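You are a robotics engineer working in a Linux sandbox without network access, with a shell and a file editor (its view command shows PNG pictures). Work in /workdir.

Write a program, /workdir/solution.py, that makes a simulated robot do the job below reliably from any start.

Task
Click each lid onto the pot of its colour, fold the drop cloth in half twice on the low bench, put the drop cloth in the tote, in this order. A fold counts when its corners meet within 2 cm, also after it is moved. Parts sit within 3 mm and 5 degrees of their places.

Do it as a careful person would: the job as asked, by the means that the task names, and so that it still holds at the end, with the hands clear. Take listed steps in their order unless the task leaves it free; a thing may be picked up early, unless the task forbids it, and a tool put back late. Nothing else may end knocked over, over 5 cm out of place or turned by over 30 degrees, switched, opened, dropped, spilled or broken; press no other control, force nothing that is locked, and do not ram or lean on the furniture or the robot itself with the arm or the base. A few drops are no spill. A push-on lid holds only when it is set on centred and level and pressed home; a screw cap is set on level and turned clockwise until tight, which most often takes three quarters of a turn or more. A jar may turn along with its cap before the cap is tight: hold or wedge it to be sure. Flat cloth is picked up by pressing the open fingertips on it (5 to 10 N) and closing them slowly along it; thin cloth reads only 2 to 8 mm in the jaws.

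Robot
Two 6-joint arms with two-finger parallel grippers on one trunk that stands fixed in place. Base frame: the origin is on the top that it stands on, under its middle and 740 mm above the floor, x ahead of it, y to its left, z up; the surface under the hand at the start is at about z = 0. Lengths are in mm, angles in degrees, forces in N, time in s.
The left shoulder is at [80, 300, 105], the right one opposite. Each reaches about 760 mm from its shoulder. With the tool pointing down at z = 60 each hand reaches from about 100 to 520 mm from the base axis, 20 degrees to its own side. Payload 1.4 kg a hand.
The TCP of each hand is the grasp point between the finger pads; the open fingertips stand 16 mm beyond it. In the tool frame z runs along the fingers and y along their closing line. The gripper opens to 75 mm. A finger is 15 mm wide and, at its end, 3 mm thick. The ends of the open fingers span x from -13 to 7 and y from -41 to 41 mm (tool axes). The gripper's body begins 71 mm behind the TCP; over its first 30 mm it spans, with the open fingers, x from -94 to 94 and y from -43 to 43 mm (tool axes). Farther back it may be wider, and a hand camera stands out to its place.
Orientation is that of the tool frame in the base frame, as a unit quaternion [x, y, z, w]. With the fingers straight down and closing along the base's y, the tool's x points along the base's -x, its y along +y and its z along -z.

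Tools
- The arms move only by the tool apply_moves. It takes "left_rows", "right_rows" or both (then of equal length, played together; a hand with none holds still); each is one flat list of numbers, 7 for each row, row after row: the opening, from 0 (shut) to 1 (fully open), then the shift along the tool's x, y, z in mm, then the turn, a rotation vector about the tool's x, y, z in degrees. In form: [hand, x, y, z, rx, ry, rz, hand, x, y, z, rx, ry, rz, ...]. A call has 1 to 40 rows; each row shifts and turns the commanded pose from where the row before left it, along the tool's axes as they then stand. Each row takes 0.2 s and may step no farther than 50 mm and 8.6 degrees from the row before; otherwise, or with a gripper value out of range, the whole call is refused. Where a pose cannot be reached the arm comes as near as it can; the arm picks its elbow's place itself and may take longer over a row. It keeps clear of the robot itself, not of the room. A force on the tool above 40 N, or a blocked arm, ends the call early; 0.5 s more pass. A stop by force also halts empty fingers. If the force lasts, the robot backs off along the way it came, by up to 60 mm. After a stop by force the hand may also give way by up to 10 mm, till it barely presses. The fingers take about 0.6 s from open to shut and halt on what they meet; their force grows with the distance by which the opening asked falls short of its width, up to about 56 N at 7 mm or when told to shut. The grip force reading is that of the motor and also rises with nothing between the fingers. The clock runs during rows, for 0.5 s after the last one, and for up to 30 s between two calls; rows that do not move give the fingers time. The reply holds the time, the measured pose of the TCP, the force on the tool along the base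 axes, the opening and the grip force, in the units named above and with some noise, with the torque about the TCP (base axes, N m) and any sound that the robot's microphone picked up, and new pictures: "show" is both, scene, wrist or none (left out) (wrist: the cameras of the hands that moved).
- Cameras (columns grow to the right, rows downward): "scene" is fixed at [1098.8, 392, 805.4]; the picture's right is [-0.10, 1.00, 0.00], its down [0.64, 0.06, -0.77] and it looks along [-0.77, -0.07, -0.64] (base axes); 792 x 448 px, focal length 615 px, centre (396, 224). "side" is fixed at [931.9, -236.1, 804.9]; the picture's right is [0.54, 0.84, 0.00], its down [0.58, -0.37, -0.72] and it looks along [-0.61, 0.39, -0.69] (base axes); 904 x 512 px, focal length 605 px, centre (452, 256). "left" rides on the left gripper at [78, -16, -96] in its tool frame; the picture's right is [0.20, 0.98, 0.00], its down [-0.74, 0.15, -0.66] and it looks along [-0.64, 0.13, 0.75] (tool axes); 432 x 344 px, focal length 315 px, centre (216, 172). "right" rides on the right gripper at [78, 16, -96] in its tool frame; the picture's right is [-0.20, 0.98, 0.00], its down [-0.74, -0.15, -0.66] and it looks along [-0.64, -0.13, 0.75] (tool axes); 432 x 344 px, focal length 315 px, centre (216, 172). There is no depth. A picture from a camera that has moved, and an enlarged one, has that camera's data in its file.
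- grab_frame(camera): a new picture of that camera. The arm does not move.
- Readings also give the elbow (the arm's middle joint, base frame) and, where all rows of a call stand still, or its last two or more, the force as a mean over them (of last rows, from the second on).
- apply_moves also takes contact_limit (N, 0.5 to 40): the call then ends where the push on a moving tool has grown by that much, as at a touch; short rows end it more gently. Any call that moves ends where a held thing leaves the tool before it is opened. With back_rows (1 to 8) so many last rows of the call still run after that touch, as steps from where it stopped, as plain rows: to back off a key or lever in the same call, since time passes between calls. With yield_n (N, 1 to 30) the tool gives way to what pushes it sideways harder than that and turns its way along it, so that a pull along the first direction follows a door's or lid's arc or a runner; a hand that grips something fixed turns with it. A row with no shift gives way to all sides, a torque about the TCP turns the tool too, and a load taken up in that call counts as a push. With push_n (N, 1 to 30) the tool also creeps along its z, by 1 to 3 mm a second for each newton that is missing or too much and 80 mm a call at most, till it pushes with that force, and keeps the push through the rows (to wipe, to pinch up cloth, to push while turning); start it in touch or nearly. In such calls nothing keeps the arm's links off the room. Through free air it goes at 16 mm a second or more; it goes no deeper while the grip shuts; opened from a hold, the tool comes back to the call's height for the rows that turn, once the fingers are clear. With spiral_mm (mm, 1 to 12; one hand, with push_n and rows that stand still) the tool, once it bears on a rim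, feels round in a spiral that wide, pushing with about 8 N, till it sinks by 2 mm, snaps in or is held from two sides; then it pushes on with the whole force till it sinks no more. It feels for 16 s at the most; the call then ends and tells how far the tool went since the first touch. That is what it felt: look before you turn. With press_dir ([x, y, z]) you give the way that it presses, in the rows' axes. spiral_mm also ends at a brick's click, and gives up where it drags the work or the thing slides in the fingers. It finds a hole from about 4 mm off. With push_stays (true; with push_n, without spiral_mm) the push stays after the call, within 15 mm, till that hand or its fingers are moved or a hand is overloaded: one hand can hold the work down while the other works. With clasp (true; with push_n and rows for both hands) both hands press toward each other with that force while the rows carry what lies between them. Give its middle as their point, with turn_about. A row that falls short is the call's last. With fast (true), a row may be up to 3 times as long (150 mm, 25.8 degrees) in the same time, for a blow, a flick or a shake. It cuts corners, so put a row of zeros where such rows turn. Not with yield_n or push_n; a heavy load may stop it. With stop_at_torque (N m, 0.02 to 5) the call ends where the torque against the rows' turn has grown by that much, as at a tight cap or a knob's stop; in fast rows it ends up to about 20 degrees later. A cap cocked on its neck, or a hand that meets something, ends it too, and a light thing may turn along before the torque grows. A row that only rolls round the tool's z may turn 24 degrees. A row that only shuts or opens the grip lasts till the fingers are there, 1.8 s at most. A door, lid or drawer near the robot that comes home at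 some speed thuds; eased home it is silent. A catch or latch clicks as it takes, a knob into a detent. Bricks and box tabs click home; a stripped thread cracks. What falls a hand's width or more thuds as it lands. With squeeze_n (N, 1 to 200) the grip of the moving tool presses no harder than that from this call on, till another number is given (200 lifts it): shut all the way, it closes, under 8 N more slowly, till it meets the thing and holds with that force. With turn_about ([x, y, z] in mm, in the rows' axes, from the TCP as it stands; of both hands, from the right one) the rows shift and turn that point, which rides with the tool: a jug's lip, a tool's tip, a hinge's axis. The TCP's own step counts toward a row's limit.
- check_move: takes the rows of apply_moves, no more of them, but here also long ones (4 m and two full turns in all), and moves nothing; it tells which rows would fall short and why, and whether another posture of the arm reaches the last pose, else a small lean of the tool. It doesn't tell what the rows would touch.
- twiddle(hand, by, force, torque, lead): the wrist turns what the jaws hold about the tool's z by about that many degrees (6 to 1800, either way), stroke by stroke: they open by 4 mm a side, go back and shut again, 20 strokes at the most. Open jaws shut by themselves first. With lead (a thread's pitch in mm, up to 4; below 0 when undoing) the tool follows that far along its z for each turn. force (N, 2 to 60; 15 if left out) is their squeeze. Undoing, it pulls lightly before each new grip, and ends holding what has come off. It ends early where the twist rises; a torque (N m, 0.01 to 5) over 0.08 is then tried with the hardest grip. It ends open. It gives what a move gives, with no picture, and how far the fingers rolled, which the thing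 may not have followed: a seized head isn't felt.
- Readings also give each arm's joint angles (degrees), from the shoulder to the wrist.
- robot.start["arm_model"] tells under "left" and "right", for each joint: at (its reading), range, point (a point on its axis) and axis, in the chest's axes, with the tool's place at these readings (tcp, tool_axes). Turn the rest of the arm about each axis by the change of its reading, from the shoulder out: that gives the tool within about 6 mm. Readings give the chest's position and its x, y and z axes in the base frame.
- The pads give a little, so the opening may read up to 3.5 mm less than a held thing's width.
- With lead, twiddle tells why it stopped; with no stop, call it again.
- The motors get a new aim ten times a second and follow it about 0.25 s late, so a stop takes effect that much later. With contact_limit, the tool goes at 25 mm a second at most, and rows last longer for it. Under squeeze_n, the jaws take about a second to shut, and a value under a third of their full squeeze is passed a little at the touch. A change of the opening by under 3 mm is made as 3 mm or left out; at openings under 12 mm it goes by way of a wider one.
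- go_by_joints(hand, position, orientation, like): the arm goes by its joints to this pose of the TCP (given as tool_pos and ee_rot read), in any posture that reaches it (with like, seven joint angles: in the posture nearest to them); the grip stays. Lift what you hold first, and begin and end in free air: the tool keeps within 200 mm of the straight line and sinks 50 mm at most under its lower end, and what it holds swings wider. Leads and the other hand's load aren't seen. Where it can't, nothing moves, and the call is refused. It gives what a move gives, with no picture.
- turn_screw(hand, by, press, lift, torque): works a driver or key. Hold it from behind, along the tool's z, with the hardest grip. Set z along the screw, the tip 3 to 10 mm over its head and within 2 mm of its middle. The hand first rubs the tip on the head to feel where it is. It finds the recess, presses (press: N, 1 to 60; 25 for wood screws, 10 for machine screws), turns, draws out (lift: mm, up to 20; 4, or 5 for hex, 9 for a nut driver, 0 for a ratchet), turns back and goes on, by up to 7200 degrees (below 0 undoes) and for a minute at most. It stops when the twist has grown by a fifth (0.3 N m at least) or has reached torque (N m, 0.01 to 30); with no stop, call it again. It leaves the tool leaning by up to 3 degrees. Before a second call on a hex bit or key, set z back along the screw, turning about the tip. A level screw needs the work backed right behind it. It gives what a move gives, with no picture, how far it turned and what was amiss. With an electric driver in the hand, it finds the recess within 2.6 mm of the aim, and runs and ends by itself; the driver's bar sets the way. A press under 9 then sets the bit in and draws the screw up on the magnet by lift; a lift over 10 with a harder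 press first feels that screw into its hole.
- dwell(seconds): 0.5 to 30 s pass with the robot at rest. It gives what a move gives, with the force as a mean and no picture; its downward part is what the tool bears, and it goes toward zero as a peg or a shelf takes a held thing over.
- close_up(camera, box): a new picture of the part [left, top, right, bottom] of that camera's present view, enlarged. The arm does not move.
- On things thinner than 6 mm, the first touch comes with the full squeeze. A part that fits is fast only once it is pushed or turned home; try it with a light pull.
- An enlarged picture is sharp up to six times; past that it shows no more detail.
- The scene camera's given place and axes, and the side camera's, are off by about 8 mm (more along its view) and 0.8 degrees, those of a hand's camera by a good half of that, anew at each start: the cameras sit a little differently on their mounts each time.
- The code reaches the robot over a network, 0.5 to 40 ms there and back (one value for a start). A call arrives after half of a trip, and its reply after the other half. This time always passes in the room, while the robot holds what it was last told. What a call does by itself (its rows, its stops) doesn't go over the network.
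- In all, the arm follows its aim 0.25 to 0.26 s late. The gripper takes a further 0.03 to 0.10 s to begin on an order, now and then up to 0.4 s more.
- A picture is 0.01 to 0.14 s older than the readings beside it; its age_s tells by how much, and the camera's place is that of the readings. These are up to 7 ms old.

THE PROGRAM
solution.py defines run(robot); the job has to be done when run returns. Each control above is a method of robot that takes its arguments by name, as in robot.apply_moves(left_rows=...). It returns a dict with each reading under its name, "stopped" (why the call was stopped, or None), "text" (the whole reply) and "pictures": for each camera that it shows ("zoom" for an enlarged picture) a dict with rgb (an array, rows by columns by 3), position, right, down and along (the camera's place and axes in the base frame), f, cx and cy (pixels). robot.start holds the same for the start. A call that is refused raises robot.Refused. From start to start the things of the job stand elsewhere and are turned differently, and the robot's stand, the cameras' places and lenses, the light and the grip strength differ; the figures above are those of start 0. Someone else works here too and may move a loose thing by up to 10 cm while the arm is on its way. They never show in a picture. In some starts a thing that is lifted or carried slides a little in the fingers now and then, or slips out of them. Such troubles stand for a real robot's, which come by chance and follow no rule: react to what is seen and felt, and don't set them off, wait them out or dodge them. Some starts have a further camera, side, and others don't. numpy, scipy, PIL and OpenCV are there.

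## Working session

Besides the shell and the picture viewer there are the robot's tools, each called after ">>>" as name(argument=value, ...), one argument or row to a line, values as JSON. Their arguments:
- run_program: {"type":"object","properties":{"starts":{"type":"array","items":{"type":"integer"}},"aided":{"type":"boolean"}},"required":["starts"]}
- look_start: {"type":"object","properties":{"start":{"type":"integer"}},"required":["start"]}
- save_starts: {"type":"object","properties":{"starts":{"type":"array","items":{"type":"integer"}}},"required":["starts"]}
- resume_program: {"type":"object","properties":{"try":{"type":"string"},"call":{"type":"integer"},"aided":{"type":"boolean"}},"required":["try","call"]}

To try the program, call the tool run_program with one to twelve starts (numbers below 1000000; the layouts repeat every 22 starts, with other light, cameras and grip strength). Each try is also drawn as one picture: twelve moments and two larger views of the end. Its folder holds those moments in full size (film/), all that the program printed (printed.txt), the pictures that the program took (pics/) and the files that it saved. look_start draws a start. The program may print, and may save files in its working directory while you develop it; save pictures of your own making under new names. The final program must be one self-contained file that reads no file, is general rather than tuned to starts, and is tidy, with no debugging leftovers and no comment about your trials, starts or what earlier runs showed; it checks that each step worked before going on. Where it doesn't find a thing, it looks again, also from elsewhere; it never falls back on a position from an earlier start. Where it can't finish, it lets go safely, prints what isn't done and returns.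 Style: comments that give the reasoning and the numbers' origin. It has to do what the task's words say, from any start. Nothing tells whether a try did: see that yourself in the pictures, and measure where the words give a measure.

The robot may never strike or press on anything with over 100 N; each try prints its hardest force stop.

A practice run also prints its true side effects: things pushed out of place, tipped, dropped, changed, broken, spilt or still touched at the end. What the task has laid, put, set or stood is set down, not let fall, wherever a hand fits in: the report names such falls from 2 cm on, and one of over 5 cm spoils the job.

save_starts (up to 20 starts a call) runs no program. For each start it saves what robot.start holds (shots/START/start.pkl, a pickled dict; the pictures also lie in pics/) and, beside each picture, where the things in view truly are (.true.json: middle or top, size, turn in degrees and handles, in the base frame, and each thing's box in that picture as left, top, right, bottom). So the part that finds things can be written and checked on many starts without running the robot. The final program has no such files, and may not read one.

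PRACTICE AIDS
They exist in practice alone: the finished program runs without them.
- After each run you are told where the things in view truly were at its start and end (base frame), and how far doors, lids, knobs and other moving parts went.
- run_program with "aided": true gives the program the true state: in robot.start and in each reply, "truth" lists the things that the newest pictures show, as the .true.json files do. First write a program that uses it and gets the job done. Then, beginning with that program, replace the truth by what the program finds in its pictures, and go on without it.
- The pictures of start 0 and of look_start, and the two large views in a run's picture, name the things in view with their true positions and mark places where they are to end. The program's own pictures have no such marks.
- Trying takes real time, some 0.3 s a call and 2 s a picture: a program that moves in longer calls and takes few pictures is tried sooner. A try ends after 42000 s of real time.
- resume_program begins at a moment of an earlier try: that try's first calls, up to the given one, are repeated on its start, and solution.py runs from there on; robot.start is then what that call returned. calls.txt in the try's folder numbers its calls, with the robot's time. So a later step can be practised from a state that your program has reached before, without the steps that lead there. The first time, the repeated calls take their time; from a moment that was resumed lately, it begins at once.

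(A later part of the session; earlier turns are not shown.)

View /workdir/view/a.png

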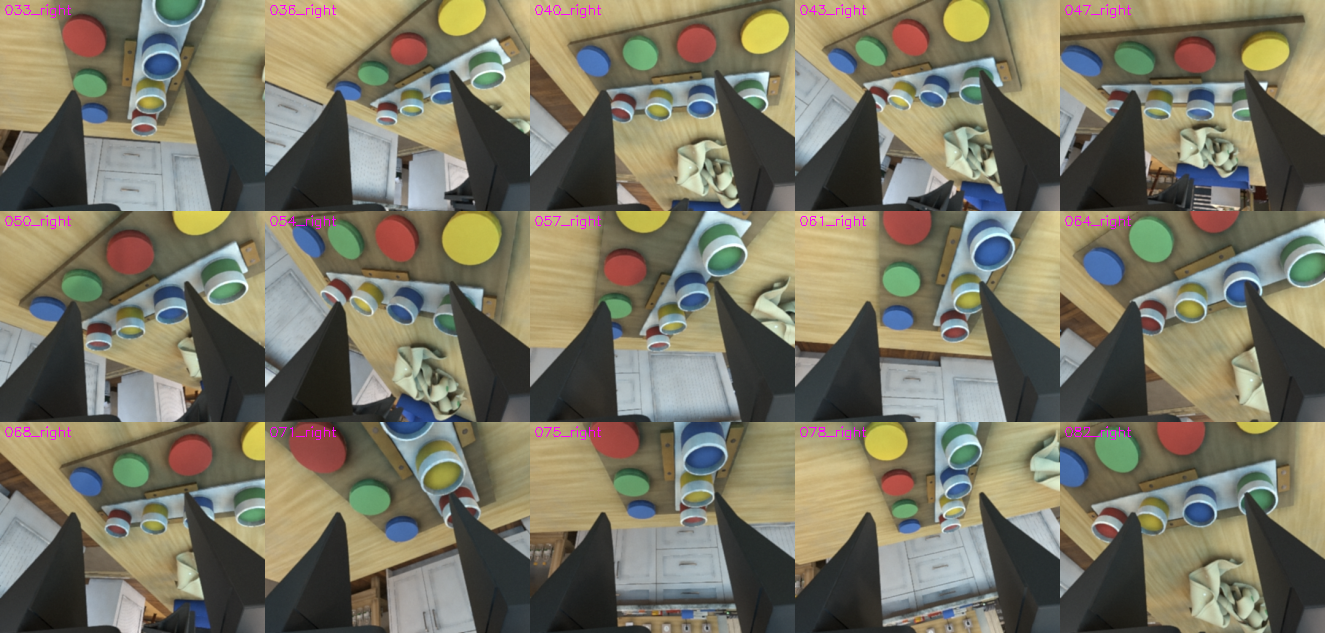

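View /workdir/view/b.png

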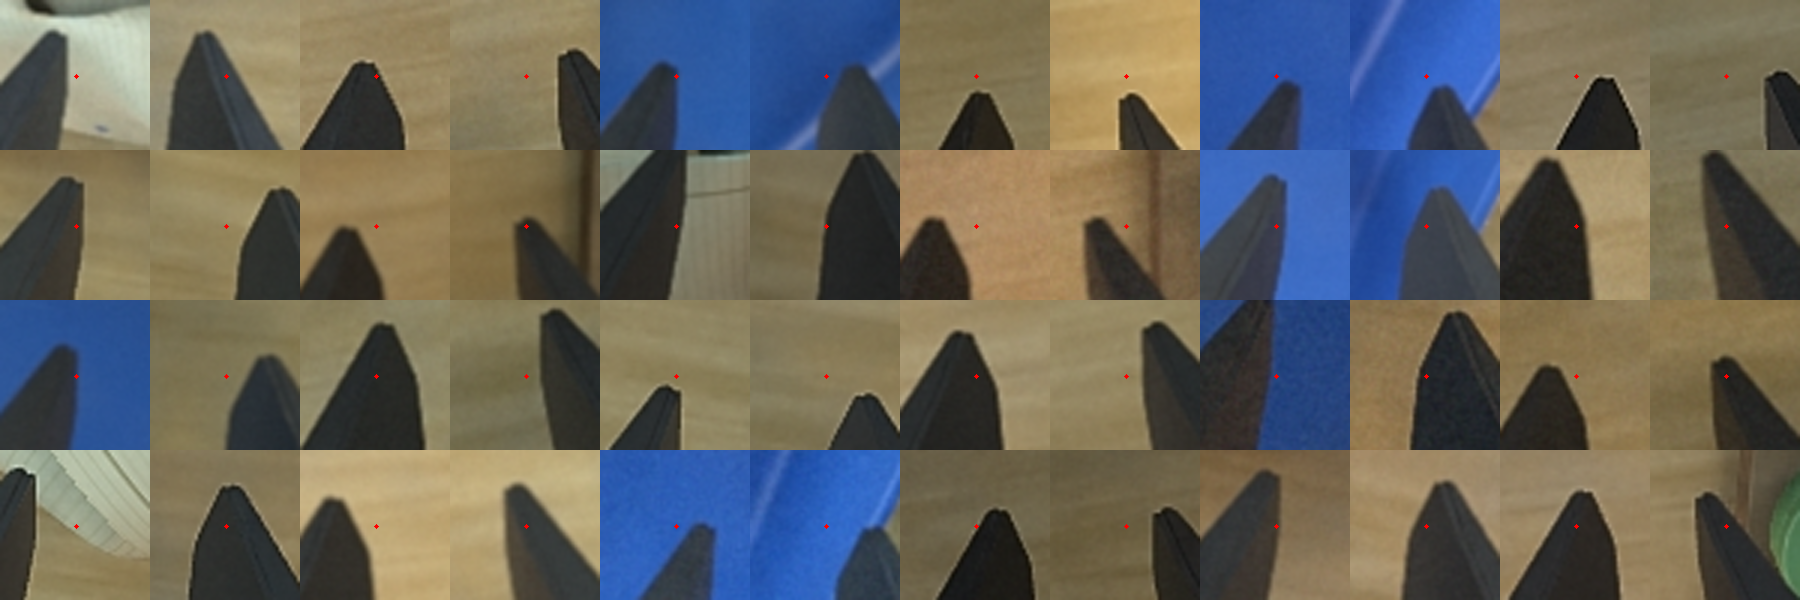

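```bash
cd /workdir; python3 - <<'E'
import re
s=open('src/a_core.py').read()
s=s.replace('''class View:
    """A picture''','''class Unknown:
    """Numbers for the pictures to settle: what is expected, and how far off they may be."""

    def __init__(self, give, expected=0.0):
        self.give = np.array(give, float)
        self.expected = np.zeros(len(give)) + expected
        self.value = self.expected.copy()


class View:
    """A picture''')
s=s.replace('''        self.errors = np.zeros(18)
''','''        self.errors = Unknown(np.repeat([3 * DEG, DEG, 4, 0.5 * DEG], [6, 6, 3, 3]))
''')
s=s.replace('''        return reading + self.errors[:6] + self.errors[6:12] * (reading - USUAL_POSTURE)
''','''        offset, slope = self.errors.value[:12].reshape(2, 6)
        return reading + offset + slope * (reading - USUAL_POSTURE)
''')
s=s.replace('''        slope = self.errors[6:12]
        return (q - self.errors[:6] + slope * USUAL_POSTURE) / (1 + slope)''','''        offset, slope = self.errors.value[:12].reshape(2, 6)
        return (q - offset + slope * USUAL_POSTURE) / (1 + slope)''')
s=s.replace('''LINK_SPHERES = 11''','''LINK_SPHERES = 11
# The spheres of Arm.bulk in convex groups: links, the hand's body, then the two fingers.
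ARM_PARTS = [np.r_[0:5], np.r_[4:9], np.r_[8:11], np.r_[9:11, 13:15, 27:33, 45:51],
             np.r_[11:13], np.r_[15:27], np.r_[33:45]]
''')
open('src/a_core.py','w').write(s)
E
cat > src/c_sight.py <<'E'


# ----------------------------------------------------------------------------
# Seeing the coloured things: outlines are matched in pictures, and one least
# squares fit settles the things' places and the errors of cameras and arms.
# ----------------------------------------------------------------------------

# Hue, its spread and the least saturation. Yellow is narrow: bare wood lies next to it.
HUES = {"red": (358, 22, 0.40), "yellow": (52, 11, 0.55),
        "green": (135, 40, 0.28), "blue": (220, 22, 0.42)}
RING = along(np.linspace(0, 2 * np.pi, 48, endpoint=False))


def colour_scores(rgb):
    hsv = cv2.cvtColor(cv2.GaussianBlur(rgb.astype(np.float32) / 255, (0, 0), 0.7),
                       cv2.COLOR_RGB2HSV)
    lit = np.clip(hsv[..., 2] / 0.08 - 1, 0, 1)
    return {name: (np.clip(2 - 1.3 * np.abs((hsv[..., 0] - hue + 180) % 360 - 180) / spread, 0, 1)
                   * np.clip((hsv[..., 1] - saturation) / 0.25 + 0.5, 0, 1) * lit)
            for name, (hue, spread, saturation) in HUES.items()}


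def shifts(directions):
    """Twists (speed at the origin, turn; one a column) of shifts along these rows."""
    return np.vstack([directions.T, 0 * directions.T])


def turns(axes, points):
    """Twists of turns about axes through points."""
    return np.vstack([np.cross(points, axes).T, axes.T])


class Shot(View):
    """A view that knows where the arms hide things."""

    def __init__(self, picture):
        super().__init__(picture)
        self.hidden = np.zeros(self.rgb.shape[:2], np.uint8)
        self._scores = None

    @property
    def scores(self):
        self._scores = self._scores or colour_scores(self.rgb)
        return self._scores

    def hide(self, centres, radii, parts):
        depth = (centres - self.place) @ self.axes[2]
        rim = RING[::4] @ self.axes
        for part in parts:
            part = part[depth[part] > 15]
            if len(part):
                pixels = self.pixel(centres[part, None] + radii[part, None, None] * rim)
                pixels = np.clip(pixels, -9000, 9000).reshape(-1, 2).astype(np.int32)
                cv2.fillConvexPoly(self.hidden, cv2.convexHull(pixels), 1)

    def sees(self, points):
        return self.shows(points) & (self.sample(self.hidden, points) == 0)


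class FixedShot(Shot):
    def __init__(self, picture, errors, arms):
        super().__init__(picture)
        self.errors = errors
        self.update()
        for arm in arms:
            centres, radii = arm.bulk(arm.q)
            self.hide(centres, radii + 12, ARM_PARTS)

    def update(self):
        (place, axes), error = self.told, self.errors.value
        self.place = place + error[:3] @ axes
        self.axes = axes @ from_rotvec(error[3:] @ axes).T
        self.twists = {self.errors: np.hstack([shifts(axes), turns(axes, self.place)])}


class HandShot(Shot):
    # What the joints are off in one picture, beyond the arm's error model.
    PLAY = np.array([0.15, 0.06, 0.06, 0.08, 0.08, 0.08]) * DEG

    def __init__(self, picture, arm, other):
        super().__init__(picture)
        self.arm, self.reading, self.slack = arm, arm.reading.copy(), arm.slack
        self.opening = arm.opening
        self.play = Unknown(self.PLAY)
        place, tool = arm.forward(arm.reading)
        self.mount = (self.told[0] - place) @ tool, self.told[1] @ tool
        self.update()
        centres, radii = arm.bulk(arm.q, arm.opening)
        self.hide(centres, radii + arm.blur, ARM_PARTS[-2:])
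        centres, radii = other.bulk(other.q)
        self.hide(centres, radii + 12, ARM_PARTS)

    def update(self):
        errors = self.arm.errors
        self.q = self.arm.true_angles(self.reading) - [self.slack, 0, 0, 0, 0, 0] + self.play.value
        points, axes, self.tool = self.arm.chain(self.q)
        self.tcp = points[6]
        self.place = self.tcp + self.tool @ (self.mount[0] + errors.value[12:15])
        self.axes = self.mount[1] @ (self.tool @ from_rotvec(errors.value[15:])).T
        joints = turns(axes, points[:6])
        self.twists = {self.play: joints, errors: np.hstack(
            [joints, joints * (self.reading - USUAL_POSTURE),
             shifts(self.tool.T), turns(self.tool.T, self.place)])}


class Body:
    """A thing of one colour. Its pose is the middle of its foot and a rotation vector."""

    def __init__(self, colour, place, give, yaw=0.0):
        self.colour, self.yaw = colour, yaw
        self.pose = Unknown(give, np.r_[place, 0, 0, 0])

    @property
    def place(self):
        return self.pose.value[:3]

    @property
    def axes(self):
        return from_rotvec(self.pose.value[3:]) @ turn(2, self.yaw)

    @property
    def twists(self):
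        return {self.pose: np.hstack([shifts(np.eye(3)), turns(np.eye(3), self.place)])}

    def hides(self, points, eye):
        """Whether the thing, taken as an upright cylinder, is in the way to the eye."""
        way = eye - points
        last = np.maximum((self.place[2] + self.HEIGHT + 1 - points[:, 2]) / way[:, 2], 0)
        first = np.clip((self.place[2] - 1 - points[:, 2]) / way[:, 2], 0, last)
        nearest = ((self.place - points) * way)[:, :2].sum(1) / norm(way[:, :2]) ** 2
        passing = points + way * np.clip(nearest, first, last)[:, None]
        return (norm((passing - self.place)[:, :2]) < self.RADIUS + 2) & (last > 0)

    def distance(self, points):
        top = self.place[2] + self.HEIGHT + self.RADIUS * norm(self.axes[:2, 2])
        return post_distance(points, self.place, self.RADIUS, top)

    @staticmethod
    def arc(radius, z, chosen, up=0):
        """Points, tangents and the ways out of the colour, of part of a level circle."""
        ring = RING[chosen]
        return radius * ring + z * UP, np.cross(UP, ring), 0 * ring + up * UP if up else ring


# Sizes of the things, fitted to views from all round. Lids and pots stand on a board.
BOARD_TOP = 12.0


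class Lid(Body):
    RADIUS, HEIGHT = 24.8, 13.0
    FLAT = [50, 50, 0.3, 0.3 * DEG, 0.3 * DEG, 1e-4]
    ANYHOW = [50, 50, 8, 15 * DEG, 15 * DEG, 1e-4]

    def outline(self, eye):
        front = RING @ unit(eye * [1, 1, 0]) - self.RADIUS / max(norm(eye[:2]), 1)
        return [self.arc(self.RADIUS, self.HEIGHT, front < -0.1),
                self.arc(self.RADIUS, 1.4, front > 0.25)]

    @classmethod
    def pattern(cls, towards):
        """Points in and round the colour, for an eye that lies this way."""
        front = (RING[::3] @ towards > 0)[:, None]
        inside = np.vstack([RING[::4] * 20, RING[::12] * 9]) + cls.HEIGHT * UP
        return inside, RING[::3] * (cls.RADIUS + 6) + np.where(front, 0, cls.HEIGHT) * UP


class Pot(Body):
    """White, with a coloured band low on its wall and paint below its rim."""
    RADIUS, BORE, HEIGHT, PAINT, BAND = 21.25, 18.5, 42.0, 34.4, (9.25, 26.4)
    SPACING = 70.0
    GIVE = [50, 50, 0.3, 0.2 * DEG, 0.2 * DEG, 1e-4]

    def outline(self, eye):
        front = RING @ unit(eye * [1, 1, 0])
        wall = front - self.RADIUS / max(norm(eye[:2]), 1) > 0.3
        # The near rim hides this much of the paint.
        shade = (self.HEIGHT - self.PAINT) * norm(eye[:2]) / (eye[2] - self.HEIGHT) / self.BORE / 2
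        return [self.arc(self.BORE, self.HEIGHT, front > shade + 0.2),
                self.arc(self.BORE, self.PAINT, front < -shade - 0.1),
                self.arc(self.RADIUS, self.BAND[1], wall, 1),
                self.arc(self.RADIUS, self.BAND[0], wall, -1)]

    @classmethod
    def pattern(cls, towards):
        front = along(heading(towards) + np.array([-0.7, -0.25, 0.25, 0.7]))
        inside = [RING[::8] * 9 - 4 * towards + cls.PAINT * UP, front * cls.RADIUS + 21 * UP]
        return np.vstack(inside), np.vstack([front * cls.RADIUS + 37 * UP,
                                             RING[::6] * (cls.RADIUS + 1) + cls.HEIGHT * UP])


class Tote(Body):
    HALF, HEIGHT, WALL, FLOOR = np.array([155.0, 120]), 60.0, 6.0, 4.0
    GIVE = [50, 50, 0.3, 0.1 * DEG, 0.1 * DEG, 20 * DEG]

    def outline(self, eye):
        parts = []
        for k, out in enumerate(RING[::12]):
            way = np.cross(UP, out)
            wall, length = self.HALF[k % 2], self.HALF[1 - k % 2]
            z = 0 if eye @ out > wall else self.HEIGHT
            points = out * wall + z * UP + np.linspace(-0.8, 0.8, 16)[:, None] * length * way
            parts.append((points, 0 * points + way, 0 * points + out))
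        return parts

    @classmethod
    def pattern(cls, towards):
        x, y = grid(np.linspace(-1, 1, 5), np.linspace(-1, 1, 5))
        edge = np.maximum(np.abs(x), np.abs(y)) == 1
        inside = np.c_[np.c_[x, y] * (cls.HALF - 12), 0 * x + cls.HEIGHT]
        outside = np.c_[np.c_[x, y] * (cls.HALF + 12), 0 * x][edge]
        outside[outside @ towards < 0, 2] = cls.HEIGHT
        return inside, outside

    def hides(self, points, eye):
        return np.zeros(len(points), bool)

    def distance(self, points):
        """To the walls and the floor: a hand may go inside."""
        yaw = heading(self.axes[:, 0])
        solid = box_distance(points, self.place, yaw, np.r_[self.HALF, self.HEIGHT])
        hollow = box_distance(points, self.place + (500 + self.FLOOR) * UP, yaw,
                              np.r_[self.HALF - self.WALL, 500])
        above = np.maximum(points[..., 2] - self.HEIGHT, 0)
        return np.maximum(solid, np.where(hollow < 0, np.hypot(hollow, above), -np.inf))


def pattern_fit(shot, colour, kind, places, yaw=0.0):
    """How well such a thing at each of these places explains the picture, up to 1."""
    axes = turn(2, yaw)
    inside, outside = kind.pattern(unit((shot.place - places.mean(0)) * [1, 1, 0]) @ axes)
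    score = shot.scores[colour]
    return (shot.sample(score, places[:, None] + inside @ axes.T).mean(1)
            - shot.sample(score, places[:, None] + outside @ axes.T).mean(1))


class Sighting:
    """Pixels that belong to points of a body; each counts across its edge only."""

    def __init__(self, shot, body, points, pixels, normals, noise=1.0):
        self.shot, self.body, self.noise = shot, body, noise
        self.points, self.pixels, self.normals = points, pixels, normals
        self.share = 1.0  # of the outline in sight

    def misfit(self):
        shot, body = self.shot, self.body
        points = body.place + self.points @ body.axes.T
        pixels = shot.pixel(points)
        depth = (points - shot.place) @ shot.axes[2]
        slope = np.c_[self.normals * shot.f, -((pixels - shot.centre) * self.normals).sum(1)]
        slope = slope @ shot.axes / (depth[:, None] * self.noise)
        wrench = np.hstack([slope, np.cross(points, slope)])
        parts = {unknown: wrench @ twist for unknown, twist in body.twists.items()}
        for unknown, twist in shot.twists.items():
            parts[unknown] = parts.get(unknown, 0) - wrench @ twist
        return ((pixels - self.pixels) * self.normals).sum(1) / self.noise, parts

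    @classmethod
    def of_points(cls, shot, body, points, pixels, noise):
        return cls(shot, body, np.repeat(points, 2, 0), np.repeat(pixels, 2, 0),
                   np.tile(np.eye(2), (len(points), 1)), noise)


def match_outline(shot, body, others, reach):
    """Seeks the body's colour edge within so many pixels of where it is expected."""
    axes = body.axes
    local, tangents, outward = (np.vstack(part) for part in
                                zip(*body.outline((shot.place - body.place) @ axes)))
    points = body.place + local @ axes.T
    visible = shot.sees(points)
    for other in others:
        if other is not body:
            visible &= ~other.hides(points, shot.place)
    if visible.sum() < 6:
        return None
    local, points = local[visible], points[visible]
    pixels = shot.pixel(points)
    normals = unit(shot.pixel(points + 0.1 * tangents[visible] @ axes.T) - pixels)[:, ::-1] * [1, -1]
    out = shot.pixel(points + 0.1 * outward[visible] @ axes.T) - pixels
    normals *= np.sign((out * normals).sum(1))[:, None]

    def profile(image, steps):
        u = pixels[:, None] + steps[..., None] * normals[:, None]
        return map_coordinates(image, [u[..., 1], u[..., 0]], float, order=1, mode="nearest")

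    steps = np.arange(-reach - 1.5, reach + 1.6, 0.5)
    score = profile(shot.scores[body.colour], steps)
    drop, steps = score[:, :-6] - score[:, 6:], steps[3:-3]
    best = (drop * (1 - 0.3 * (steps / reach) ** 2)).argmax(1)
    good = drop[np.arange(len(best)), best] > 0.35
    # The score clips, which would shift the edge: place it halfway between the raw colours.
    fine = steps[best, None] + np.linspace(-2.5, 2.5, 11)
    rgb = np.stack([profile(shot.rgb[..., c], fine) for c in range(3)], -1)
    contrast = rgb[:, :1] - rgb[:, -1:]
    inner = ((rgb - rgb[:, -1:]) * contrast).sum(-1) / (norm(contrast) ** 2 + 1)
    edge = fine[:, 0] + 0.5 * (np.clip(inner, 0, 1).sum(1) - 0.5)
    found = pixels + edge[:, None] * normals
    sighting = Sighting(shot, body, local[good], found[good], normals[good], max(1.0, reach / 4))
    sighting.share = good.mean()
    return sighting


def match_all(shot, bodies, reach, others=()):
    found = (match_outline(shot, body, [*bodies, *others], reach) for body in bodies)
    return [s for s in found if s and s.share > 0.3]


def adjust(sightings, unknowns, rounds=3):
    """Gauss-Newton on these unknowns, with little weight on stray edges."""
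    ends = np.cumsum([len(u.give) for u in unknowns])
    columns = {u: np.arange(end - len(u.give), end) for u, end in zip(unknowns, ends)}
    give = np.concatenate([u.give for u in unknowns])
    shots = {s.shot for s in sightings}
    for _ in range(rounds):
        normal = np.eye(len(give))
        pull = np.concatenate([u.expected - u.value for u in unknowns]) / give
        for sighting in sightings:
            misfit, parts = sighting.misfit()
            parts = {u: part for u, part in parts.items() if u in columns}
            if parts:
                index = np.concatenate([columns[u] for u in parts])
                slopes = np.hstack(list(parts.values())) * give[index]
                weighted = slopes.T / (1 + misfit ** 2)
                normal[np.ix_(index, index)] += weighted @ slopes
                pull[index] -= weighted @ misfit
        step = np.linalg.solve(normal, pull) * give
        for u in unknowns:
            u.value += step[columns[u]]
        for shot in shots:
            shot.update()


def lock_on(shot, bodies, unknowns, reaches=(12, 8, 5, 3, 2), others=()):
    """Matches and fits in turn, ever more narrowly. Gives the last sightings."""
    sightings = []
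    for reach in reaches:
        sightings = match_all(shot, bodies, reach, others)
        adjust(sightings, unknowns, 2)
    return sightings


def rough_shift(shot, bodies, reach):
    """Sightings of the bodies' middles, from the shift of the whole picture (up to so many
    pixels) that best lays their patterns on their colours."""
    steps = np.linspace(-reach, reach, 41)
    offsets = np.stack(grid(steps, steps), 1)
    total = np.zeros(len(offsets))
    for body in bodies:
        pattern = body.pattern(unit((shot.place - body.place) * [1, 1, 0]) @ body.axes)
        for sign, points in zip((1, -1), pattern):
            u = shot.pixel(body.place + points @ body.axes.T) + offsets[:, None]
            total += sign * map_coordinates(shot.scores[body.colour], [u[..., 1], u[..., 0]],
                                            order=1).mean(1)
    best = offsets[(total - 0.1 * norm(offsets) / reach).argmax()]
    return [Sighting.of_points(shot, body, np.zeros((1, 3)), shot.pixel([body.place]) + best,
                               reach / 3)
            for body in bodies if shot.shows(body.place, -reach)]
E
python3 - <<'E'
s=open('/workdir/src/a_core.py').read()
s=s.replace("        self.slack = 0.0\n","        self.blur = 6.0  # how far the fingers may be from where its camera expects them\n        self.slack = 0.0\n")
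open('/workdir/src/a_core.py','w').write(s)
E
python3 build.py; cd dev; python3 - <<'E'
from lib import *
import pickle
np.set_printoptions(precision=2,suppress=True,linewidth=170)
# fingertip pixel -> mean tool coordinates over the saved starts
res={'left':[],'right':[]}
for s in range(40):
    d=pickle.load(open(f'../shots/{s}/start.pkl','rb'))
    arms={h:Arm(h,d) for h in res}
    for h in res:
        sh=HandShot(d['pictures'][h],arms[h],arms['left' if h=='right' else 'right'])
        g=cv2.GaussianBlur(sh.rgb.max(2).astype(np.float32),(0,0),.6)
        row=[]
        for y in(-39,39):
            P=sh.tcp+sh.tool@[4,y,16];u=sh.pixel(P);dr=unit(u-sh.pixel(P-sh.tool@[6,-3*np.sign(y),25]))
            a=np.round(u).astype(int);w=g[a[1]-35:a[1]+45,a[0]-35:a[0]+35]
            lo,hi=np.percentile(w,8),np.percentile(w,70)
            m=cv2.resize(w,None,fx=4,fy=4,interpolation=cv2.INTER_LINEAR)<(lo+hi)/2
            n,lab=cv2.connectedComponents(m.astype(np.uint8));k=np.bincount(lab[-1][lab[-1]>0]).argmax()
            pts=(np.argwhere(lab==k)[:,::-1]+.5)/4-.5+a-35
            t=pts@dr;tip=pts[t>t.max()-3].mean(0)
            r=(sh.ray(tip)@sh.tool);o=(sh.place-sh.tcp)@sh.tool
            row+=list((o+r*(15.5-o[2])/r[2])[:2])
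        res[h].append(row)
for h in res:
    r=np.array(res[h]);print(h,np.median(r,0),r.mean(0),r.std(0), (r[:,3]-r[:,1]).mean(),(r[:,3]-r[:,1]).std(),np.median(r[:,2]-r[:,0]),(r[:,2]-r[:,0]).std())
E
```

```text
left [  4.96 -40.14   4.34  37.92] [  5.04 -40.13   4.66  38.38] [4.57 4.37 4.4  3.79] 78.5106192827815 4.4499893676426705 -0.35857625327225406 4.13352217131157
right [  3.24 -38.52   5.35  39.37] [  3.39 -38.95   6.2   39.55] [3.46 3.17 6.14 4.68] 78.50866221921092 4.907234849861072 0.4931306683848504 5.677398086726836
```

```bash
cd /workdir; cat > src/d_survey.py <<'E'


# ----------------------------------------------------------------------------
# The survey: finding pots, lids and tote, and calibrating on them
# ----------------------------------------------------------------------------

# Where things may stand: the part of the low bench that an arm can reach.
BENCH_X, BENCH_Y = np.arange(60, 760, 6.0), np.arange(-900, 1000, 6.0)
FINGER_END = np.array([4.7, 1.7, 15.5])  # a finger's outermost point; y from its pad


class Clutter:
    """Stands for whatever has not been found yet; a crumpled cloth is the highest."""

    @staticmethod
    def distance(points):
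        return points[..., 2] - 100


class Fingers:
    """The hand as a body in its own picture: it rides on the joints with the camera."""

    def __init__(self, shot):
        self.shot = shot

    @property
    def place(self):
        return self.shot.tcp

    @property
    def axes(self):
        return self.shot.tool

    @property
    def twists(self):
        return {unknown: twist * (np.arange(twist.shape[1]) < 12)
                for unknown, twist in self.shot.twists.items()}


def sight_fingers(shots):
    """Finds the fingertips, which tie the camera to the hand. Over several pictures only
    the black fingers stay dark."""
    shot = shots[0]
    bright = np.percentile([s.rgb.max(2) for s in shots], 70, axis=0).astype(np.float32)
    points, pixels = [], []
    for side in (-1, 1):
        end = FINGER_END * [1, side, 1] + [0, side * shot.opening / 2, 0]
        root = end - [6, -3 * side, 25]
        guess, behind = shot.pixel(shot.tcp + np.array([end, root]) @ shot.tool.T)
        corner = np.round(guess).astype(int) - 35
        window = cv2.resize(bright[corner[1]:corner[1] + 80, corner[0]:corner[0] + 70], None,
                            fx=4, fy=4)
        dark = window < np.percentile(window, [8, 70]).mean()
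        labels = cv2.connectedComponents(dark.astype(np.uint8))[1]
        if dark[-1].any():
            finger = labels == np.bincount(labels[-1][dark[-1]]).argmax()
            inside = (np.argwhere(finger)[:, ::-1] + 0.5) / 4 - 0.5 + corner
            ahead = inside @ unit(guess - behind)
            points.append(end)
            pixels.append(inside[ahead > ahead.max() - 3].mean(0))
    return [Sighting.of_points(shot, Fingers(shot), np.array(points), np.array(pixels), 0.6)
            ] if points else []


def densest(shots, colours, size):
    """The place on the bench round which the pictures show most of all these colours."""
    x, y = grid(BENCH_X, BENCH_Y)
    places = np.c_[x, y, 0 * x + 30]
    total = 0
    for shot in shots:
        maps = [cv2.GaussianBlur(shot.sample(shot.scores[c], places).reshape(len(BENCH_X), -1) ** 2,
                                 (0, 0), size / 6, borderType=cv2.BORDER_CONSTANT) for c in colours]
        total = total + np.prod(maps, 0) ** (1 / len(colours))
    return at_height(places[total.argmax()], 0)


def square_round(centre, half, step, z):
    x, y = grid(*[np.arange(-half, half + 1, step)] * 2)
    return at_height(centre + np.c_[x, y, x], z)


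def quality(sightings):
    """The share of a body's visible outline that lies on an edge of its colour."""
    if not sightings:
        return 0.0
    sighting = sightings[0]
    tolerance = max(1.2, 1.0 / sighting.shot.mm_per_pixel(sighting.body.place))
    close = np.abs(sighting.misfit()[0]) * sighting.noise < tolerance
    return sighting.share * close.mean() * min(1, len(close) / 20)


def seek(shot, colour, kind, places, known):
    """The likeliest pot or lid of this colour at one of these places, and how sure it is."""
    for body in known:
        if body.colour == colour:
            rim = np.vstack([part[0] for part in body.outline((shot.place - body.place) @ body.axes)])
            offset = shot.pixel(places + kind.HEIGHT * 0.7 * UP)
            hull = cv2.convexHull(shot.pixel(body.place + rim @ body.axes.T).astype(np.int32))
            mask = cv2.fillConvexPoly(np.zeros_like(shot.hidden), hull, 1)
            places = places[map_coordinates(mask, offset.T[::-1], order=0) == 0]
    if not len(places):
        return None, 0.0
    fit = pattern_fit(shot, colour, kind, places)
    best = None, 0.0
    for _ in range(3):
        place, peak = places[fit.argmax()], fit.max()
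        if peak < 0.3:
            break
        body = kind(colour, place, kind.GIVE)
        reach = np.clip(7 / shot.mm_per_pixel(place), 3, 16)
        sure = quality(lock_on(shot, [body], [body.pose], (reach, reach / 2, 3, 2), known))
        best = max(best, (body, sure * min(1, peak + 0.35)), key=lambda pair: pair[1])
        fit[norm(places - place) < 30] = 0
    return best


def seek_tote(shot, around):
    places = square_round(around, 150, 10, 0)
    yaws = np.arange(-90, 90, 6) * DEG
    fits = np.array([pattern_fit(shot, "blue", Tote, places, yaw) for yaw in yaws])
    yaw, place = np.unravel_index(fits.argmax(), fits.shape)
    tote = Tote("blue", places[place], Tote.GIVE, yaws[yaw])
    reach = np.clip(22 / shot.mm_per_pixel(tote.place), 6, 40)
    sightings = lock_on(shot, [tote], [tote.pose], (reach, reach / 2, reach / 4, 4))
    share = sightings[0].share if sightings else 0
    return tote, share * min(1, fits.max() + 0.3)


class Surveyor(Mover):
    def __init__(self, robot):
        super().__init__(robot)
        pictures = robot.start["pictures"]
        self.cameras = {name: Unknown(np.repeat([7, 12, 0.6 * DEG], [2, 1, 3]))
                        for name in ("scene", "side") if name in pictures}
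        self.wide = {name: FixedShot(pictures[name], errors, ())
                     for name, errors in self.cameras.items()}
        self.mounts = {arm: HandShot(pictures[arm.name], arm, self.other(arm)) for arm in self.arms}
        self.pots, self.lids, self.tote = {}, {}, None
        self.sightings = []

    @property
    def bodies(self):
        return [*self.pots.values(), *self.lids.values(), *([self.tote] if self.tote else [])]

    # -- taking pictures ------------------------------------------------------

    def fixed_shots(self, points=None):
        """A picture from each fixed camera, enlarged to these points if any are given."""
        shots = []
        for name, wide in self.wide.items():
            if points is None:
                picture = self.robot.grab_frame(camera=name)["pictures"][name]
            else:
                wide.update()
                pixels = wide.pixel(points)
                low, high = np.maximum(pixels.min(0), 0), np.minimum(pixels.max(0), wide.size)
                if np.any(high - low < 20):
                    continue
                box = [int(v) for v in (*low, *high)]
                picture = self.robot.close_up(camera=name, box=box)["pictures"]["zoom"]
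            shots.append(FixedShot(picture, wide.errors, self.arms))
        return shots

    def hand_shot(self, arm):
        reply = self.robot.grab_frame(camera=arm.name)
        self.take(reply)
        return HandShot(reply["pictures"][arm.name], arm, self.other(arm))

    def blocked(self, arm, q, points):
        """The share of the fixed cameras' lines of sight to the points that the arm cuts."""
        centres, radii = arm.bulk(q)
        centres, radii = centres[..., radii > 12, None, :], radii[radii > 12, None]
        cut = []
        for wide in self.wide.values():
            rays = unit(points - wide.place)
            miss = norm(np.cross(centres - wide.place, rays))
            cut.append((miss < radii + 20).any(-2).mean(-1))
        return np.mean(cut, 0)

    def park(self, points, arms=None):
        """Draws the arms in, out of the fixed cameras' way to these points."""
        for arm in arms or self.arms:
            yaws, postures = grid(np.arange(-30, 121, 15) * arm.side, np.arange(3))
            q = np.c_[yaws, np.array([[-32, 12, -10], [-10, 25, -25], [15, 0, -25]])[postures],
                      0 * yaws, 0 * yaws] * DEG
            q = np.vstack([arm.q, q[self.is_free(arm, q)]])
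            cost = self.blocked(arm, q, points) + 0.012 * norm(q - arm.q)
            cost += 0.15 * (arm.forward(q)[0][:, 2] < 135)
            for k in np.argsort(cost)[:6]:
                if k == 0:
                    break
                path = self.route(arm, q[k])
                if path is not None and self.follow({arm: path}, 260):
                    break

    # -- calibration ----------------------------------------------------------

    def refit(self, rounds=3):
        unknowns = {u: None for s in self.sightings for u in (*s.shot.twists, *s.body.twists)}
        if unknowns:
            adjust(self.sightings, list(unknowns), rounds)

    def align(self, shot, reach):
        """Lays a new picture on the known things, from up to so many pixels off. Gives the
        sightings that fit, and leaves the shot's own pose there."""
        own = shot.play if isinstance(shot, HandShot) else shot.errors
        give, before = own.give, own.value.copy()
        if isinstance(shot, HandShot):
            own.give = np.full(6, max(reach / 25, 0.4) * DEG)
        if reach > 12:
            adjust(rough_shift(shot, self.bodies, reach), [own])
        found = lock_on(shot, self.bodies, [own], [r for r in (12, 8, 5, 3) if r <= reach])
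        own.give = give
        found = [s for s in found if s.share > 0.5]
        if sum(len(s.points) for s in found) < 25:
            own.value[:] = before
            shot.update()
            return []
        return found

    def discover(self, shot, around, span=260):
        """Adds the missing pots and lids that this picture shows."""
        places = square_round(around, span, 4, BOARD_TOP)
        for colour in HUES:
            kinds = {kind: known for kind, known in ((Pot, self.pots), (Lid, self.lids))
                     if colour not in known}
            while kinds:
                body, sure = max((seek(shot, colour, kind, places, self.bodies) for kind in kinds),
                                 key=lambda pair: pair[1])
                if sure < 0.6:
                    break
                kinds.pop(type(body))[colour] = body

    def add_shot(self, shot, reach, around=None):
        found = self.align(shot, reach) if self.bodies else []
        if around is not None and (found or not self.pots):
            self.discover(shot, around)
            found = [s for s in match_all(shot, self.bodies, 4) if s.share > 0.5]
        self.sightings += found
        self.refit()
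        return bool(found)

    def viewpoints(self, arm, targets, count):
        """Postures, as unlike each other as can be, whose camera looks at a target from
        free air. The fingers leave the picture's upper third free."""
        random = np.random.default_rng(len(self.sightings))
        q = random.uniform([-110, -25, -55, -60, -40, -100], [110, 70, 45, -6, 40, 100],
                           (30000, 6)) * DEG
        place, tool = arm.forward(q)
        shot = self.mounts[arm]
        eye = place + tool @ shot.mount[0]
        sight = tool @ (shot.ray(shot.size * [0.5, 0.24]) @ shot.tool)
        chosen = []
        for target in targets:
            way = target - eye
            good = ((unit(way) * sight).sum(1) > np.cos(9 * DEG)) & (place[:, 2] < 300)
            good = np.flatnonzero(good & (way[:, 2] < -0.35 * norm(way)))
            good = good[np.argsort(norm(way[good]))][:250]
            good = good[self.is_free(arm, q[good], 30)]
            if len(good):
                chosen.append(q[good])
        result = [chosen[0][0]] if chosen else []
        for k in range(1, count if chosen else 0):
            options = chosen[k % len(chosen)]
            apart = norm((options[:, None] - np.array(result)) * [1, 2, 2, 2, 1.5, 0.8]).min(1)
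            result.append(options[apart.argmax()])
        return result

    def calibrate(self, arm, board):
        targets = [board + 20 * UP] + ([self.tote.place + 30 * UP] if self.tote else [])
        targets.sort(key=lambda target: norm(target - arm.base))
        targets = [target for target in targets if norm(target - arm.base) < 1000]
        views = self.viewpoints(arm, targets, 10)
        shots = []
        while views:
            # The nearest target first, while the errors are still large; then the shortest way.
            q = views.pop(int(np.argmin([norm(v - arm.q) for v in views])) if shots else 0)
            path = self.route(arm, q)
            if path is None or not self.follow({arm: path}, 260, rest=1):
                continue
            shot = self.hand_shot(arm)
            missing = len(self.pots) + len(self.lids) < 2 * len(HUES)
            reach = 70 if len(shots) < 2 else 35
            if self.add_shot(shot, reach, board if missing else None):
                shots.append(shot)
        if len(shots) < 4:
            raise Trouble(f"the {arm.name} hand's camera finds too little to calibrate on")
        self.sightings += sight_fingers(shots)
        arm.blur = 2.0

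    def rematch(self):
        """Matches all the pictures anew, now that they fit together."""
        shots = {s.shot: None for s in self.sightings}
        self.refit()
        self.sightings = [s for s in self.sightings if isinstance(s.body, Fingers)]
        for shot in shots:
            self.sightings += [s for s in match_all(shot, self.bodies, 3) if s.share > 0.5]
        self.refit()

    def survey(self):
        self.things = [Clutter]
        x, y = grid(np.arange(200, 651, 75), np.arange(-600, 851, 75))
        self.park(np.c_[x, y, 0 * x])
        shots = self.fixed_shots()
        board = densest(shots, ("red", "yellow", "green"), 110)
        tote = densest(shots, ("blue",), 90)
        self.park(np.vstack([square_round(board, 160, 40, 20), square_round(tote, 150, 100, 30)]))

        shots = self.fixed_shots(box_corners(board + 30 * UP, [260, 220, 30]))
        for shot in sorted(shots, key=lambda s: s.mm_per_pixel(board) / s.axes[2, 2] ** 2):
            self.add_shot(shot, 45 / shot.mm_per_pixel(board), board)
        if self.pots:
            board = at_height(np.mean([body.place for body in self.bodies], 0), 0)
        shots = self.fixed_shots(box_corners(tote + 30 * UP, [280, 260, 30]))
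        found, sure = max((seek_tote(shot, tote) for shot in shots), key=lambda pair: pair[1],
                          default=(None, 0))
        if sure > 0.5:
            self.tote = found
            for shot in shots:
                for reach in (20, 10, 4):
                    seen = match_all(shot, [found], reach / shot.mm_per_pixel(tote))
                    adjust(self.sightings + seen, [found.pose, *self.cameras.values()], 2)
                self.sightings += seen

        for arm in sorted(self.arms, key=lambda arm: norm(arm.base - board)):
            self.calibrate(arm, board)
            self.park(square_round(board, 160, 40, 20), [arm])
        self.rematch()
        for lid in self.lids.values():
            lid.settle()
        self.rematch()
        self.things = self.bodies
E
python3 - <<'E'
s=open('/workdir/src/c_sight.py').read()
s=s.replace('''    FLAT = [50, 50, 0.3, 0.3 * DEG, 0.3 * DEG, 1e-4]
    ANYHOW = [50, 50, 8, 15 * DEG, 15 * DEG, 1e-4]
''','''    GIVE = [50, 50, 3, 10 * DEG, 10 * DEG, 1e-4]  # it may lean over the board's edge

    def settle(self):
        """A lid that is nearly level at the board's height lies flat on it."""
        if abs(self.place[2] - BOARD_TOP) < 3 and norm(self.pose.value[3:]) < 6 * DEG:
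            self.pose.give[2:5] = 0.3, 0.3 * DEG, 0.3 * DEG
''')
open('/workdir/src/c_sight.py','w').write(s)
E
cat > exp/e2.py <<'E'
def report(m,truth):
    for name,d in (('pot lid',m.lids),):
        T=np.array([t['centre'] for t in truth if t['name']==name])
        for c,b in d.items():
            p=b.place+6.5*b.axes[:,2];print(' lid',c,p,p-T[norm(T-p).argmin()],'tilt',(norm(b.pose.value[3:5])/DEG).round())
    s=[t for t in truth if t['name']=='paint pot strip'][0]['centre']
    print(' pots',{c:(b.place-s)[:2].round(1).tolist() for c,b in m.pots.items()})
    t=[t for t in truth if t['name']=='tote']
    if m.tote and t: print(' tote',m.tote.place-t[0]['top'],heading(m.tote.axes[:,0])/DEG+90-t[0]['yaw'])
    for a in m.arms:
        e=a.errors.value;ss=[s for s in m.sightings if getattr(s.shot,'arm',0) is a]
        print(a.name,len({s.shot for s in ss}),'rms %.2f'%np.sqrt(np.mean(np.concatenate([s.misfit()[0]**2 for s in ss]))),e[:6]/DEG,e[6:12]/DEG,e[12:15],e[15:]/DEG,'play',np.std([s.shot.play.value for s in ss],0)/DEG*10)
    for n,c in m.cameras.items():
        ss=[s for s in m.sightings if getattr(s.shot,'errors',0) is c]
        print(n,c.value[:3],c.value[3:]/DEG,len(ss),'rms %.2f'%np.sqrt(np.mean(np.concatenate([s.misfit()[0]**2 for s in ss]+[[0]]))))
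def run(robot):
    m=Surveyor(robot);t=time.process_time()
    m.survey()
    report(m,robot.start['truth']);print(m.reply['clock'],time.process_time()-t)
    for s in m.sightings: s.shot._scores=None
    r=m.robot;m.robot=None;pickle.dump([(s.shot.rgb,s.shot.place,s.shot.axes,s.shot.f,s.shot.centre,s.body.__class__.__name__,s.body.place,s.body.axes,s.points,s.pixels,s.normals) for s in m.sightings],open('sight.pkl','wb'))
E
python3 build.py exp/e2.py; cd dev; python3 - <<'E'
from lib import *
import pickle,sys,time
sys.path.append('..');import truth
np.set_printoptions(precision=0,suppress=True,linewidth=170)
class R: pass
for s in range(0,24):
    r=R();r.start=pickle.load(open(f'../shots/{s}/start.pkl','rb'));m=Surveyor(r);T=truth.things(s);t0=time.time()
    shots=[FixedShot(r.start['pictures'][n],e,m.arms) for n,e in m.cameras.items()]
    b=densest(shots,("red","yellow","green"),110);t=densest(shots,("blue",),90)
    B=[x for x in T if x['name']=='paint pot board'][0]['centre'];TT=[x for x in T if x['name']=='tote'][0]['top']
    for sh in shots: m.add_shot(sh,45/sh.mm_per_pixel(b),b)
    L=np.array([x['centre'] for x in T if x['name']=='pot lid'])
    tt=[seek_tote(sh,t) for sh in shots]
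    print(s,(b-B)[:2],(t-TT)[:2],len(m.pots),np.array([norm(p.place[:2]-B[:2]-np.array([{'green':-105,'blue':-35,'yellow':35,'red':105}[c],36])) for c,p in m.pots.items()]),np.array([norm(L[:,:2]-l.place[:2]).min() for l in m.lids.values()]),[((x.place-TT)[:2],round(float(q),2)) for x,q in tt],round(time.time()-t0,1))
E
```

```text
0 [-23. -37.] [-18.  16.] 4 [3. 4. 4. 4.] [4. 5. 3. 3.] [(array([  2., -12.]), 0.94), (array([ 5., -7.]), 0.76)] 1.0
1 [-39. -31.] [ 18. -11.] 3 [6. 5. 6.] [6. 7. 6. 6.] [(array([ 6., 19.]), 1.0), (array([-0.,  7.]), 0.94)] 1.0
2 [-33. -37.] [-17.  11.] 4 [12. 12. 12. 12.] [12. 12. 12. 12.] [(array([  1., -13.]), 1.0), (array([  0., -15.]), 1.0)] 0.9
3 [-29. -33.] [-13.  -6.] 2 [5. 5.] [ 6. 12. 12. 11.] [(array([2., 2.]), 0.81), (array([-1.,  3.]), 0.91)] 1.1
4 [-37. -33.] [-2.  9.] 4 [4. 4. 3. 3.] [7. 4. 4. 2.] [(array([-11., -18.]), 1.0), (array([-7., -6.]), 1.0)] 1.0
5 [-27. -19.] [15. -3.] 3 [6. 6. 5.] [5. 2. 5. 6.] [(array([ 5., 11.]), 0.84), (array([13., 12.]), 1.0)] 0.9
6 [-39. -19.] [-6.  3.] 4 [ 9. 10. 11. 10.] [11. 11. 10. 10.] [(array([9., 4.]), 0.94), (array([12.,  6.]), 0.79)] 1.0
7 [ -5. -53.] [-10.   8.] 4 [23. 25. 28. 26.] [29. 29. 26. 24.] [(array([ 14., -15.]), 0.98), (array([ 28., -19.]), 0.88)] 1.0
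8 [-21. -37.] [-12.   7.] 4 [4. 4. 3. 3.] [4. 5. 5. 4.] [(array([-10.,  -5.]), 0.98), (array([-5.,  1.]), 1.0)] 1.0
9 [-35. -43.] [ 1. 38.] 3 [14. 14. 14.] [14. 14. 13. 13.] [(array([-14., -22.]), 0.92), (array([ -4., -20.]), 0.79)] 1.0
10 [-15. -13.] [-12.  14.] 4 [11. 11. 12. 12.] [12. 12. 11. 11.] [(array([-1.,  4.]), 1.0), (array([12., 17.]), 0.78)] 1.0
11 [-31. -27.] [-54.  20.] 4 [ 8. 10. 11. 10.] [12. 13.  9.  8.] [(array([  6., -11.]), 0.75), (array([16., -9.]), 0.78)] 1.0
12 [-25. -39.] [-57.  15.] 4 [16. 17. 18. 18.] [18. 20. 17. 16.] [(array([ 10., -22.]), 1.0), (array([  2., -12.]), 1.0)] 1.0
13 [-61. -53.] [-4.  1.] 4 [10.  9. 10. 10.] [10. 10.  9.  9.] [(array([-5., -6.]), 1.0), (array([-5., -1.]), 1.0)] 1.0
14 [-33. -19.] [-2. -4.] 4 [12. 11. 10. 11.] [11. 12. 11. 10.] [(array([-15.,  -2.]), 0.96), (array([-12.,  -5.]), 1.0)] 1.0
15 [-41. -25.] [-8. 28.] 4 [2. 3. 3. 3.] [4. 3. 4. 4.] [(array([-3., -3.]), 0.84), (array([ 4., -5.]), 0.71)] 1.1
16 [-31. -25.] [  1. -11.] 4 [22. 21. 21. 21.] [23. 19. 20. 23.] [(array([-9., -7.]), 1.0), (array([ -6., -12.]), 1.0)] 1.0
17 [-41. -35.] [-20.  -1.] 4 [5. 4. 5. 4.] [5. 6. 4. 2.] [(array([ 0., -6.]), 1.0), (array([-1., -2.]), 1.0)] 1.0
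18 [-47. -17.] [-20.  19.] 3 [11. 12. 11.] [13. 14. 12. 12.] [(array([5., 7.]), 0.81), (array([2., 6.]), 1.0)] 1.0
19 [-53. -31.] [-4. 13.] 4 [4. 4. 4. 4.] [3. 1. 5. 4.] [(array([-15.,  -1.]), 1.0), (array([-2., -3.]), 1.0)] 1.0
20 [-15. -37.] [-22.   4.] 4 [3. 4. 4. 4.] [3. 3. 3. 4.] [(array([-5., -7.]), 1.0), (array([ 3., -4.]), 0.8)] 1.1
21 [-29. -37.] [-5.  0.] 4 [12. 12. 12. 12.] [13. 15. 14. 13.] [(array([6., 8.]), 0.88), (array([9., 8.]), 1.0)] 1.1
22 [-47. -49.] [12. 16.] 3 [19. 19. 19.] [18. 18. 19. 20.] [(array([-18., -34.]), 1.0), (array([-12., -17.]), 1.0)] 1.1
23 [-33. -25.] [0. 7.] 4 [5. 5. 5. 5.] [5. 5. 5. 5.] [(array([-9., -2.]), 0.9), (array([ 9., -4.]), 0.95)] 1.1
```

>>> run_program(
  starts=[0,14],
  aided=true,
)

```text
start 0: the program crashed; ended at 1 s after 6 calls; force stops 0; side effects: none; picture: runs/011_start0/film.png
truly, at the start (base frame, mm): pot lid middle [405.0, -89.0, 19.0], turned 90.0 degrees; pot lid middle [483.0, -112.0, 19.0], turned 87.0 degrees; pot lid middle [245.0, -89.0, 19.0], turned 90.0 degrees; pot lid middle [325.0, -89.0, 19.0], turned 90.0 degrees; drop cloth middle [383.0, 276.0, 29.0], its own corners [[292.0, 377.0, 1.0], [366.0, 292.0, 1.0], [316.0, 182.0, 6.0], [492.0, 251.0, 2.0]], 16% lying open; low bench top [200.0, 330.0, 0.0], turned 90.0 degrees; tote top [348.0, 734.0, 4.0], turned 92.0 degrees; paint pot board middle [365.0, -35.0, 9.0], turned 90.0 degrees; paint pot strip middle [365.0, 1.0, 33.0], turned 90.0 degrees
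truly, at the end (base frame, mm): pot lid middle [405.0, -89.0, 19.0], turned 90.0 degrees; pot lid middle [483.0, -112.0, 19.0], turned 87.0 degrees; pot lid middle [245.0, -89.0, 19.0], turned 90.0 degrees; pot lid middle [325.0, -89.0, 19.0], turned 90.0 degrees; drop cloth middle [383.0, 276.0, 29.0], its own corners [[292.0, 377.0, 1.0], [366.0, 292.0, 1.0], [316.0, 182.0, 6.0], [492.0, 251.0, 2.0]], 16% lying open; low bench top [200.0, 330.0, 0.0], turned 90.0 degrees; tote top [348.0, 734.0, 4.0], turned 92.0 degrees; paint pot board middle [365.0, -35.0, 9.0], turned 90.0 degrees; paint pot strip middle [365.0, 1.0, 33.0], turned 90.0 degrees
Traceback (most recent call last):
  File "solution.py", line 1258, in run
    m.survey()
    ~~~~~~~~^^
  File "solution.py", line 1222, in survey
    self.calibrate(arm, board)
    ~~~~~~~~~~~~~~^^^^^^^^^^^^
  File "solution.py", line 1183, in calibrate
    raise Trouble(f"the {arm.name} hand's camera finds too little to calibrate on")
<run_path>.Trouble: the right hand's camera finds too little to calibrate on

start 14: the program crashed; ended at 1 s after 6 calls; force stops 0; side effects: none; picture: runs/011_start14/film.png
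truly, at the start (base frame, mm): pot lid middle [505.0, -539.0, 19.0], turned 90.0 degrees; pot lid middle [606.0, -557.0, 17.0], turned -102.0 degrees; pot lid middle [336.0, -526.0, 19.0], turned 15.0 degrees; pot lid middle [433.0, -523.0, 19.0], turned -173.0 degrees; drop cloth middle [376.0, -151.0, 23.0], its own corners [[318.0, -49.0, 7.0], [354.0, -150.0, 1.0], [272.0, -235.0, 1.0], [443.0, -167.0, 43.0]], 15% lying open; low bench top [300.0, -120.0, 0.0], turned 90.0 degrees; tote top [470.0, 280.0, 4.0], turned 91.0 degrees; tote middle [470.0, 280.0, 30.0], turned 91.0 degrees; paint pot board middle [465.0, -485.0, 9.0], turned 90.0 degrees; paint pot strip middle [465.0, -449.0, 33.0], turned 90.0 degrees
truly, at the end (base frame, mm): pot lid middle [505.0, -539.0, 19.0], turned 90.0 degrees; pot lid middle [606.0, -557.0, 17.0], turned -102.0 degrees; pot lid middle [336.0, -526.0, 19.0], turned 15.0 degrees; pot lid middle [433.0, -523.0, 19.0], turned -173.0 degrees; drop cloth middle [376.0, -151.0, 23.0], its own corners [[318.0, -49.0, 7.0], [354.0, -150.0, 1.0], [272.0, -235.0, 1.0], [443.0, -167.0, 43.0]], 15% lying open; low bench top [300.0, -120.0, 0.0], turned 90.0 degrees; tote top [470.0, 280.0, 4.0], turned 91.0 degrees; tote middle [470.0, 280.0, 30.0], turned 91.0 degrees; paint pot board middle [465.0, -485.0, 9.0], turned 90.0 degrees; paint pot strip middle [465.0, -449.0, 33.0], turned 90.0 degrees
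Traceback (most recent call last):
  File "solution.py", line 1258, in run
    m.survey()
    ~~~~~~~~^^
  File "solution.py", line 1222, in survey
    self.calibrate(arm, board)
    ~~~~~~~~~~~~~~^^^^^^^^^^^^
  File "solution.py", line 1183, in calibrate
    raise Trouble(f"the {arm.name} hand's camera finds too little to calibrate on")
<run_path>.Trouble: the right hand's camera finds too little to calibrate on
```

```bash
cd /workdir; wc -l src/*; cat runs/011_start0/calls.txt; cd dev; python3 - <<'E'
from lib import *
import pickle,sys,time
np.set_printoptions(precision=0,suppress=True,linewidth=170)
class R: pass
r=R();r.start=pickle.load(open(f'../shots/0/start.pkl','rb'));m=Surveyor(r);m.things=[Clutter]
a=m.right
print(a.q/DEG,m.clearance(a,a.q))
for p in [[-32, 12, -10], [-10, 25, -25], [15, 0, -25],[-10,-10,-8],[-25,0,-8]]:
    q=np.r_[0,p,0,0]*DEG;print(a.forward(q)[0],m.clearance(a,q),a.room_in_joints(q)/DEG,m.route(a,q) is None)
v=m.viewpoints(a,[np.array([365,-35,20.])],10);print(np.array(v)/DEG)
E
```

```text
  293 src/a_core.py
  243 src/b_motion.py
  360 src/c_sight.py
  332 src/d_survey.py
 1228 total
1 0.1 s grab_frame
2 0.1 s grab_frame
3 0.3 s close_up
4 0.3 s close_up
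5 1.1 s close_up
6 1.1 s close_up
[  1.  26. -18.  -7.   0.  -1.] -45.0
[ 232. -300.  239.] -45.0 8.0 True
[ 285. -300.  115.] -45.0 23.0 True
[ 399. -300.  110.] -45.0 23.0 True
[ 318. -300.  272.] -45.0 6.0 True
[ 259. -300.  277.] -45.0 6.0 True
[]
```

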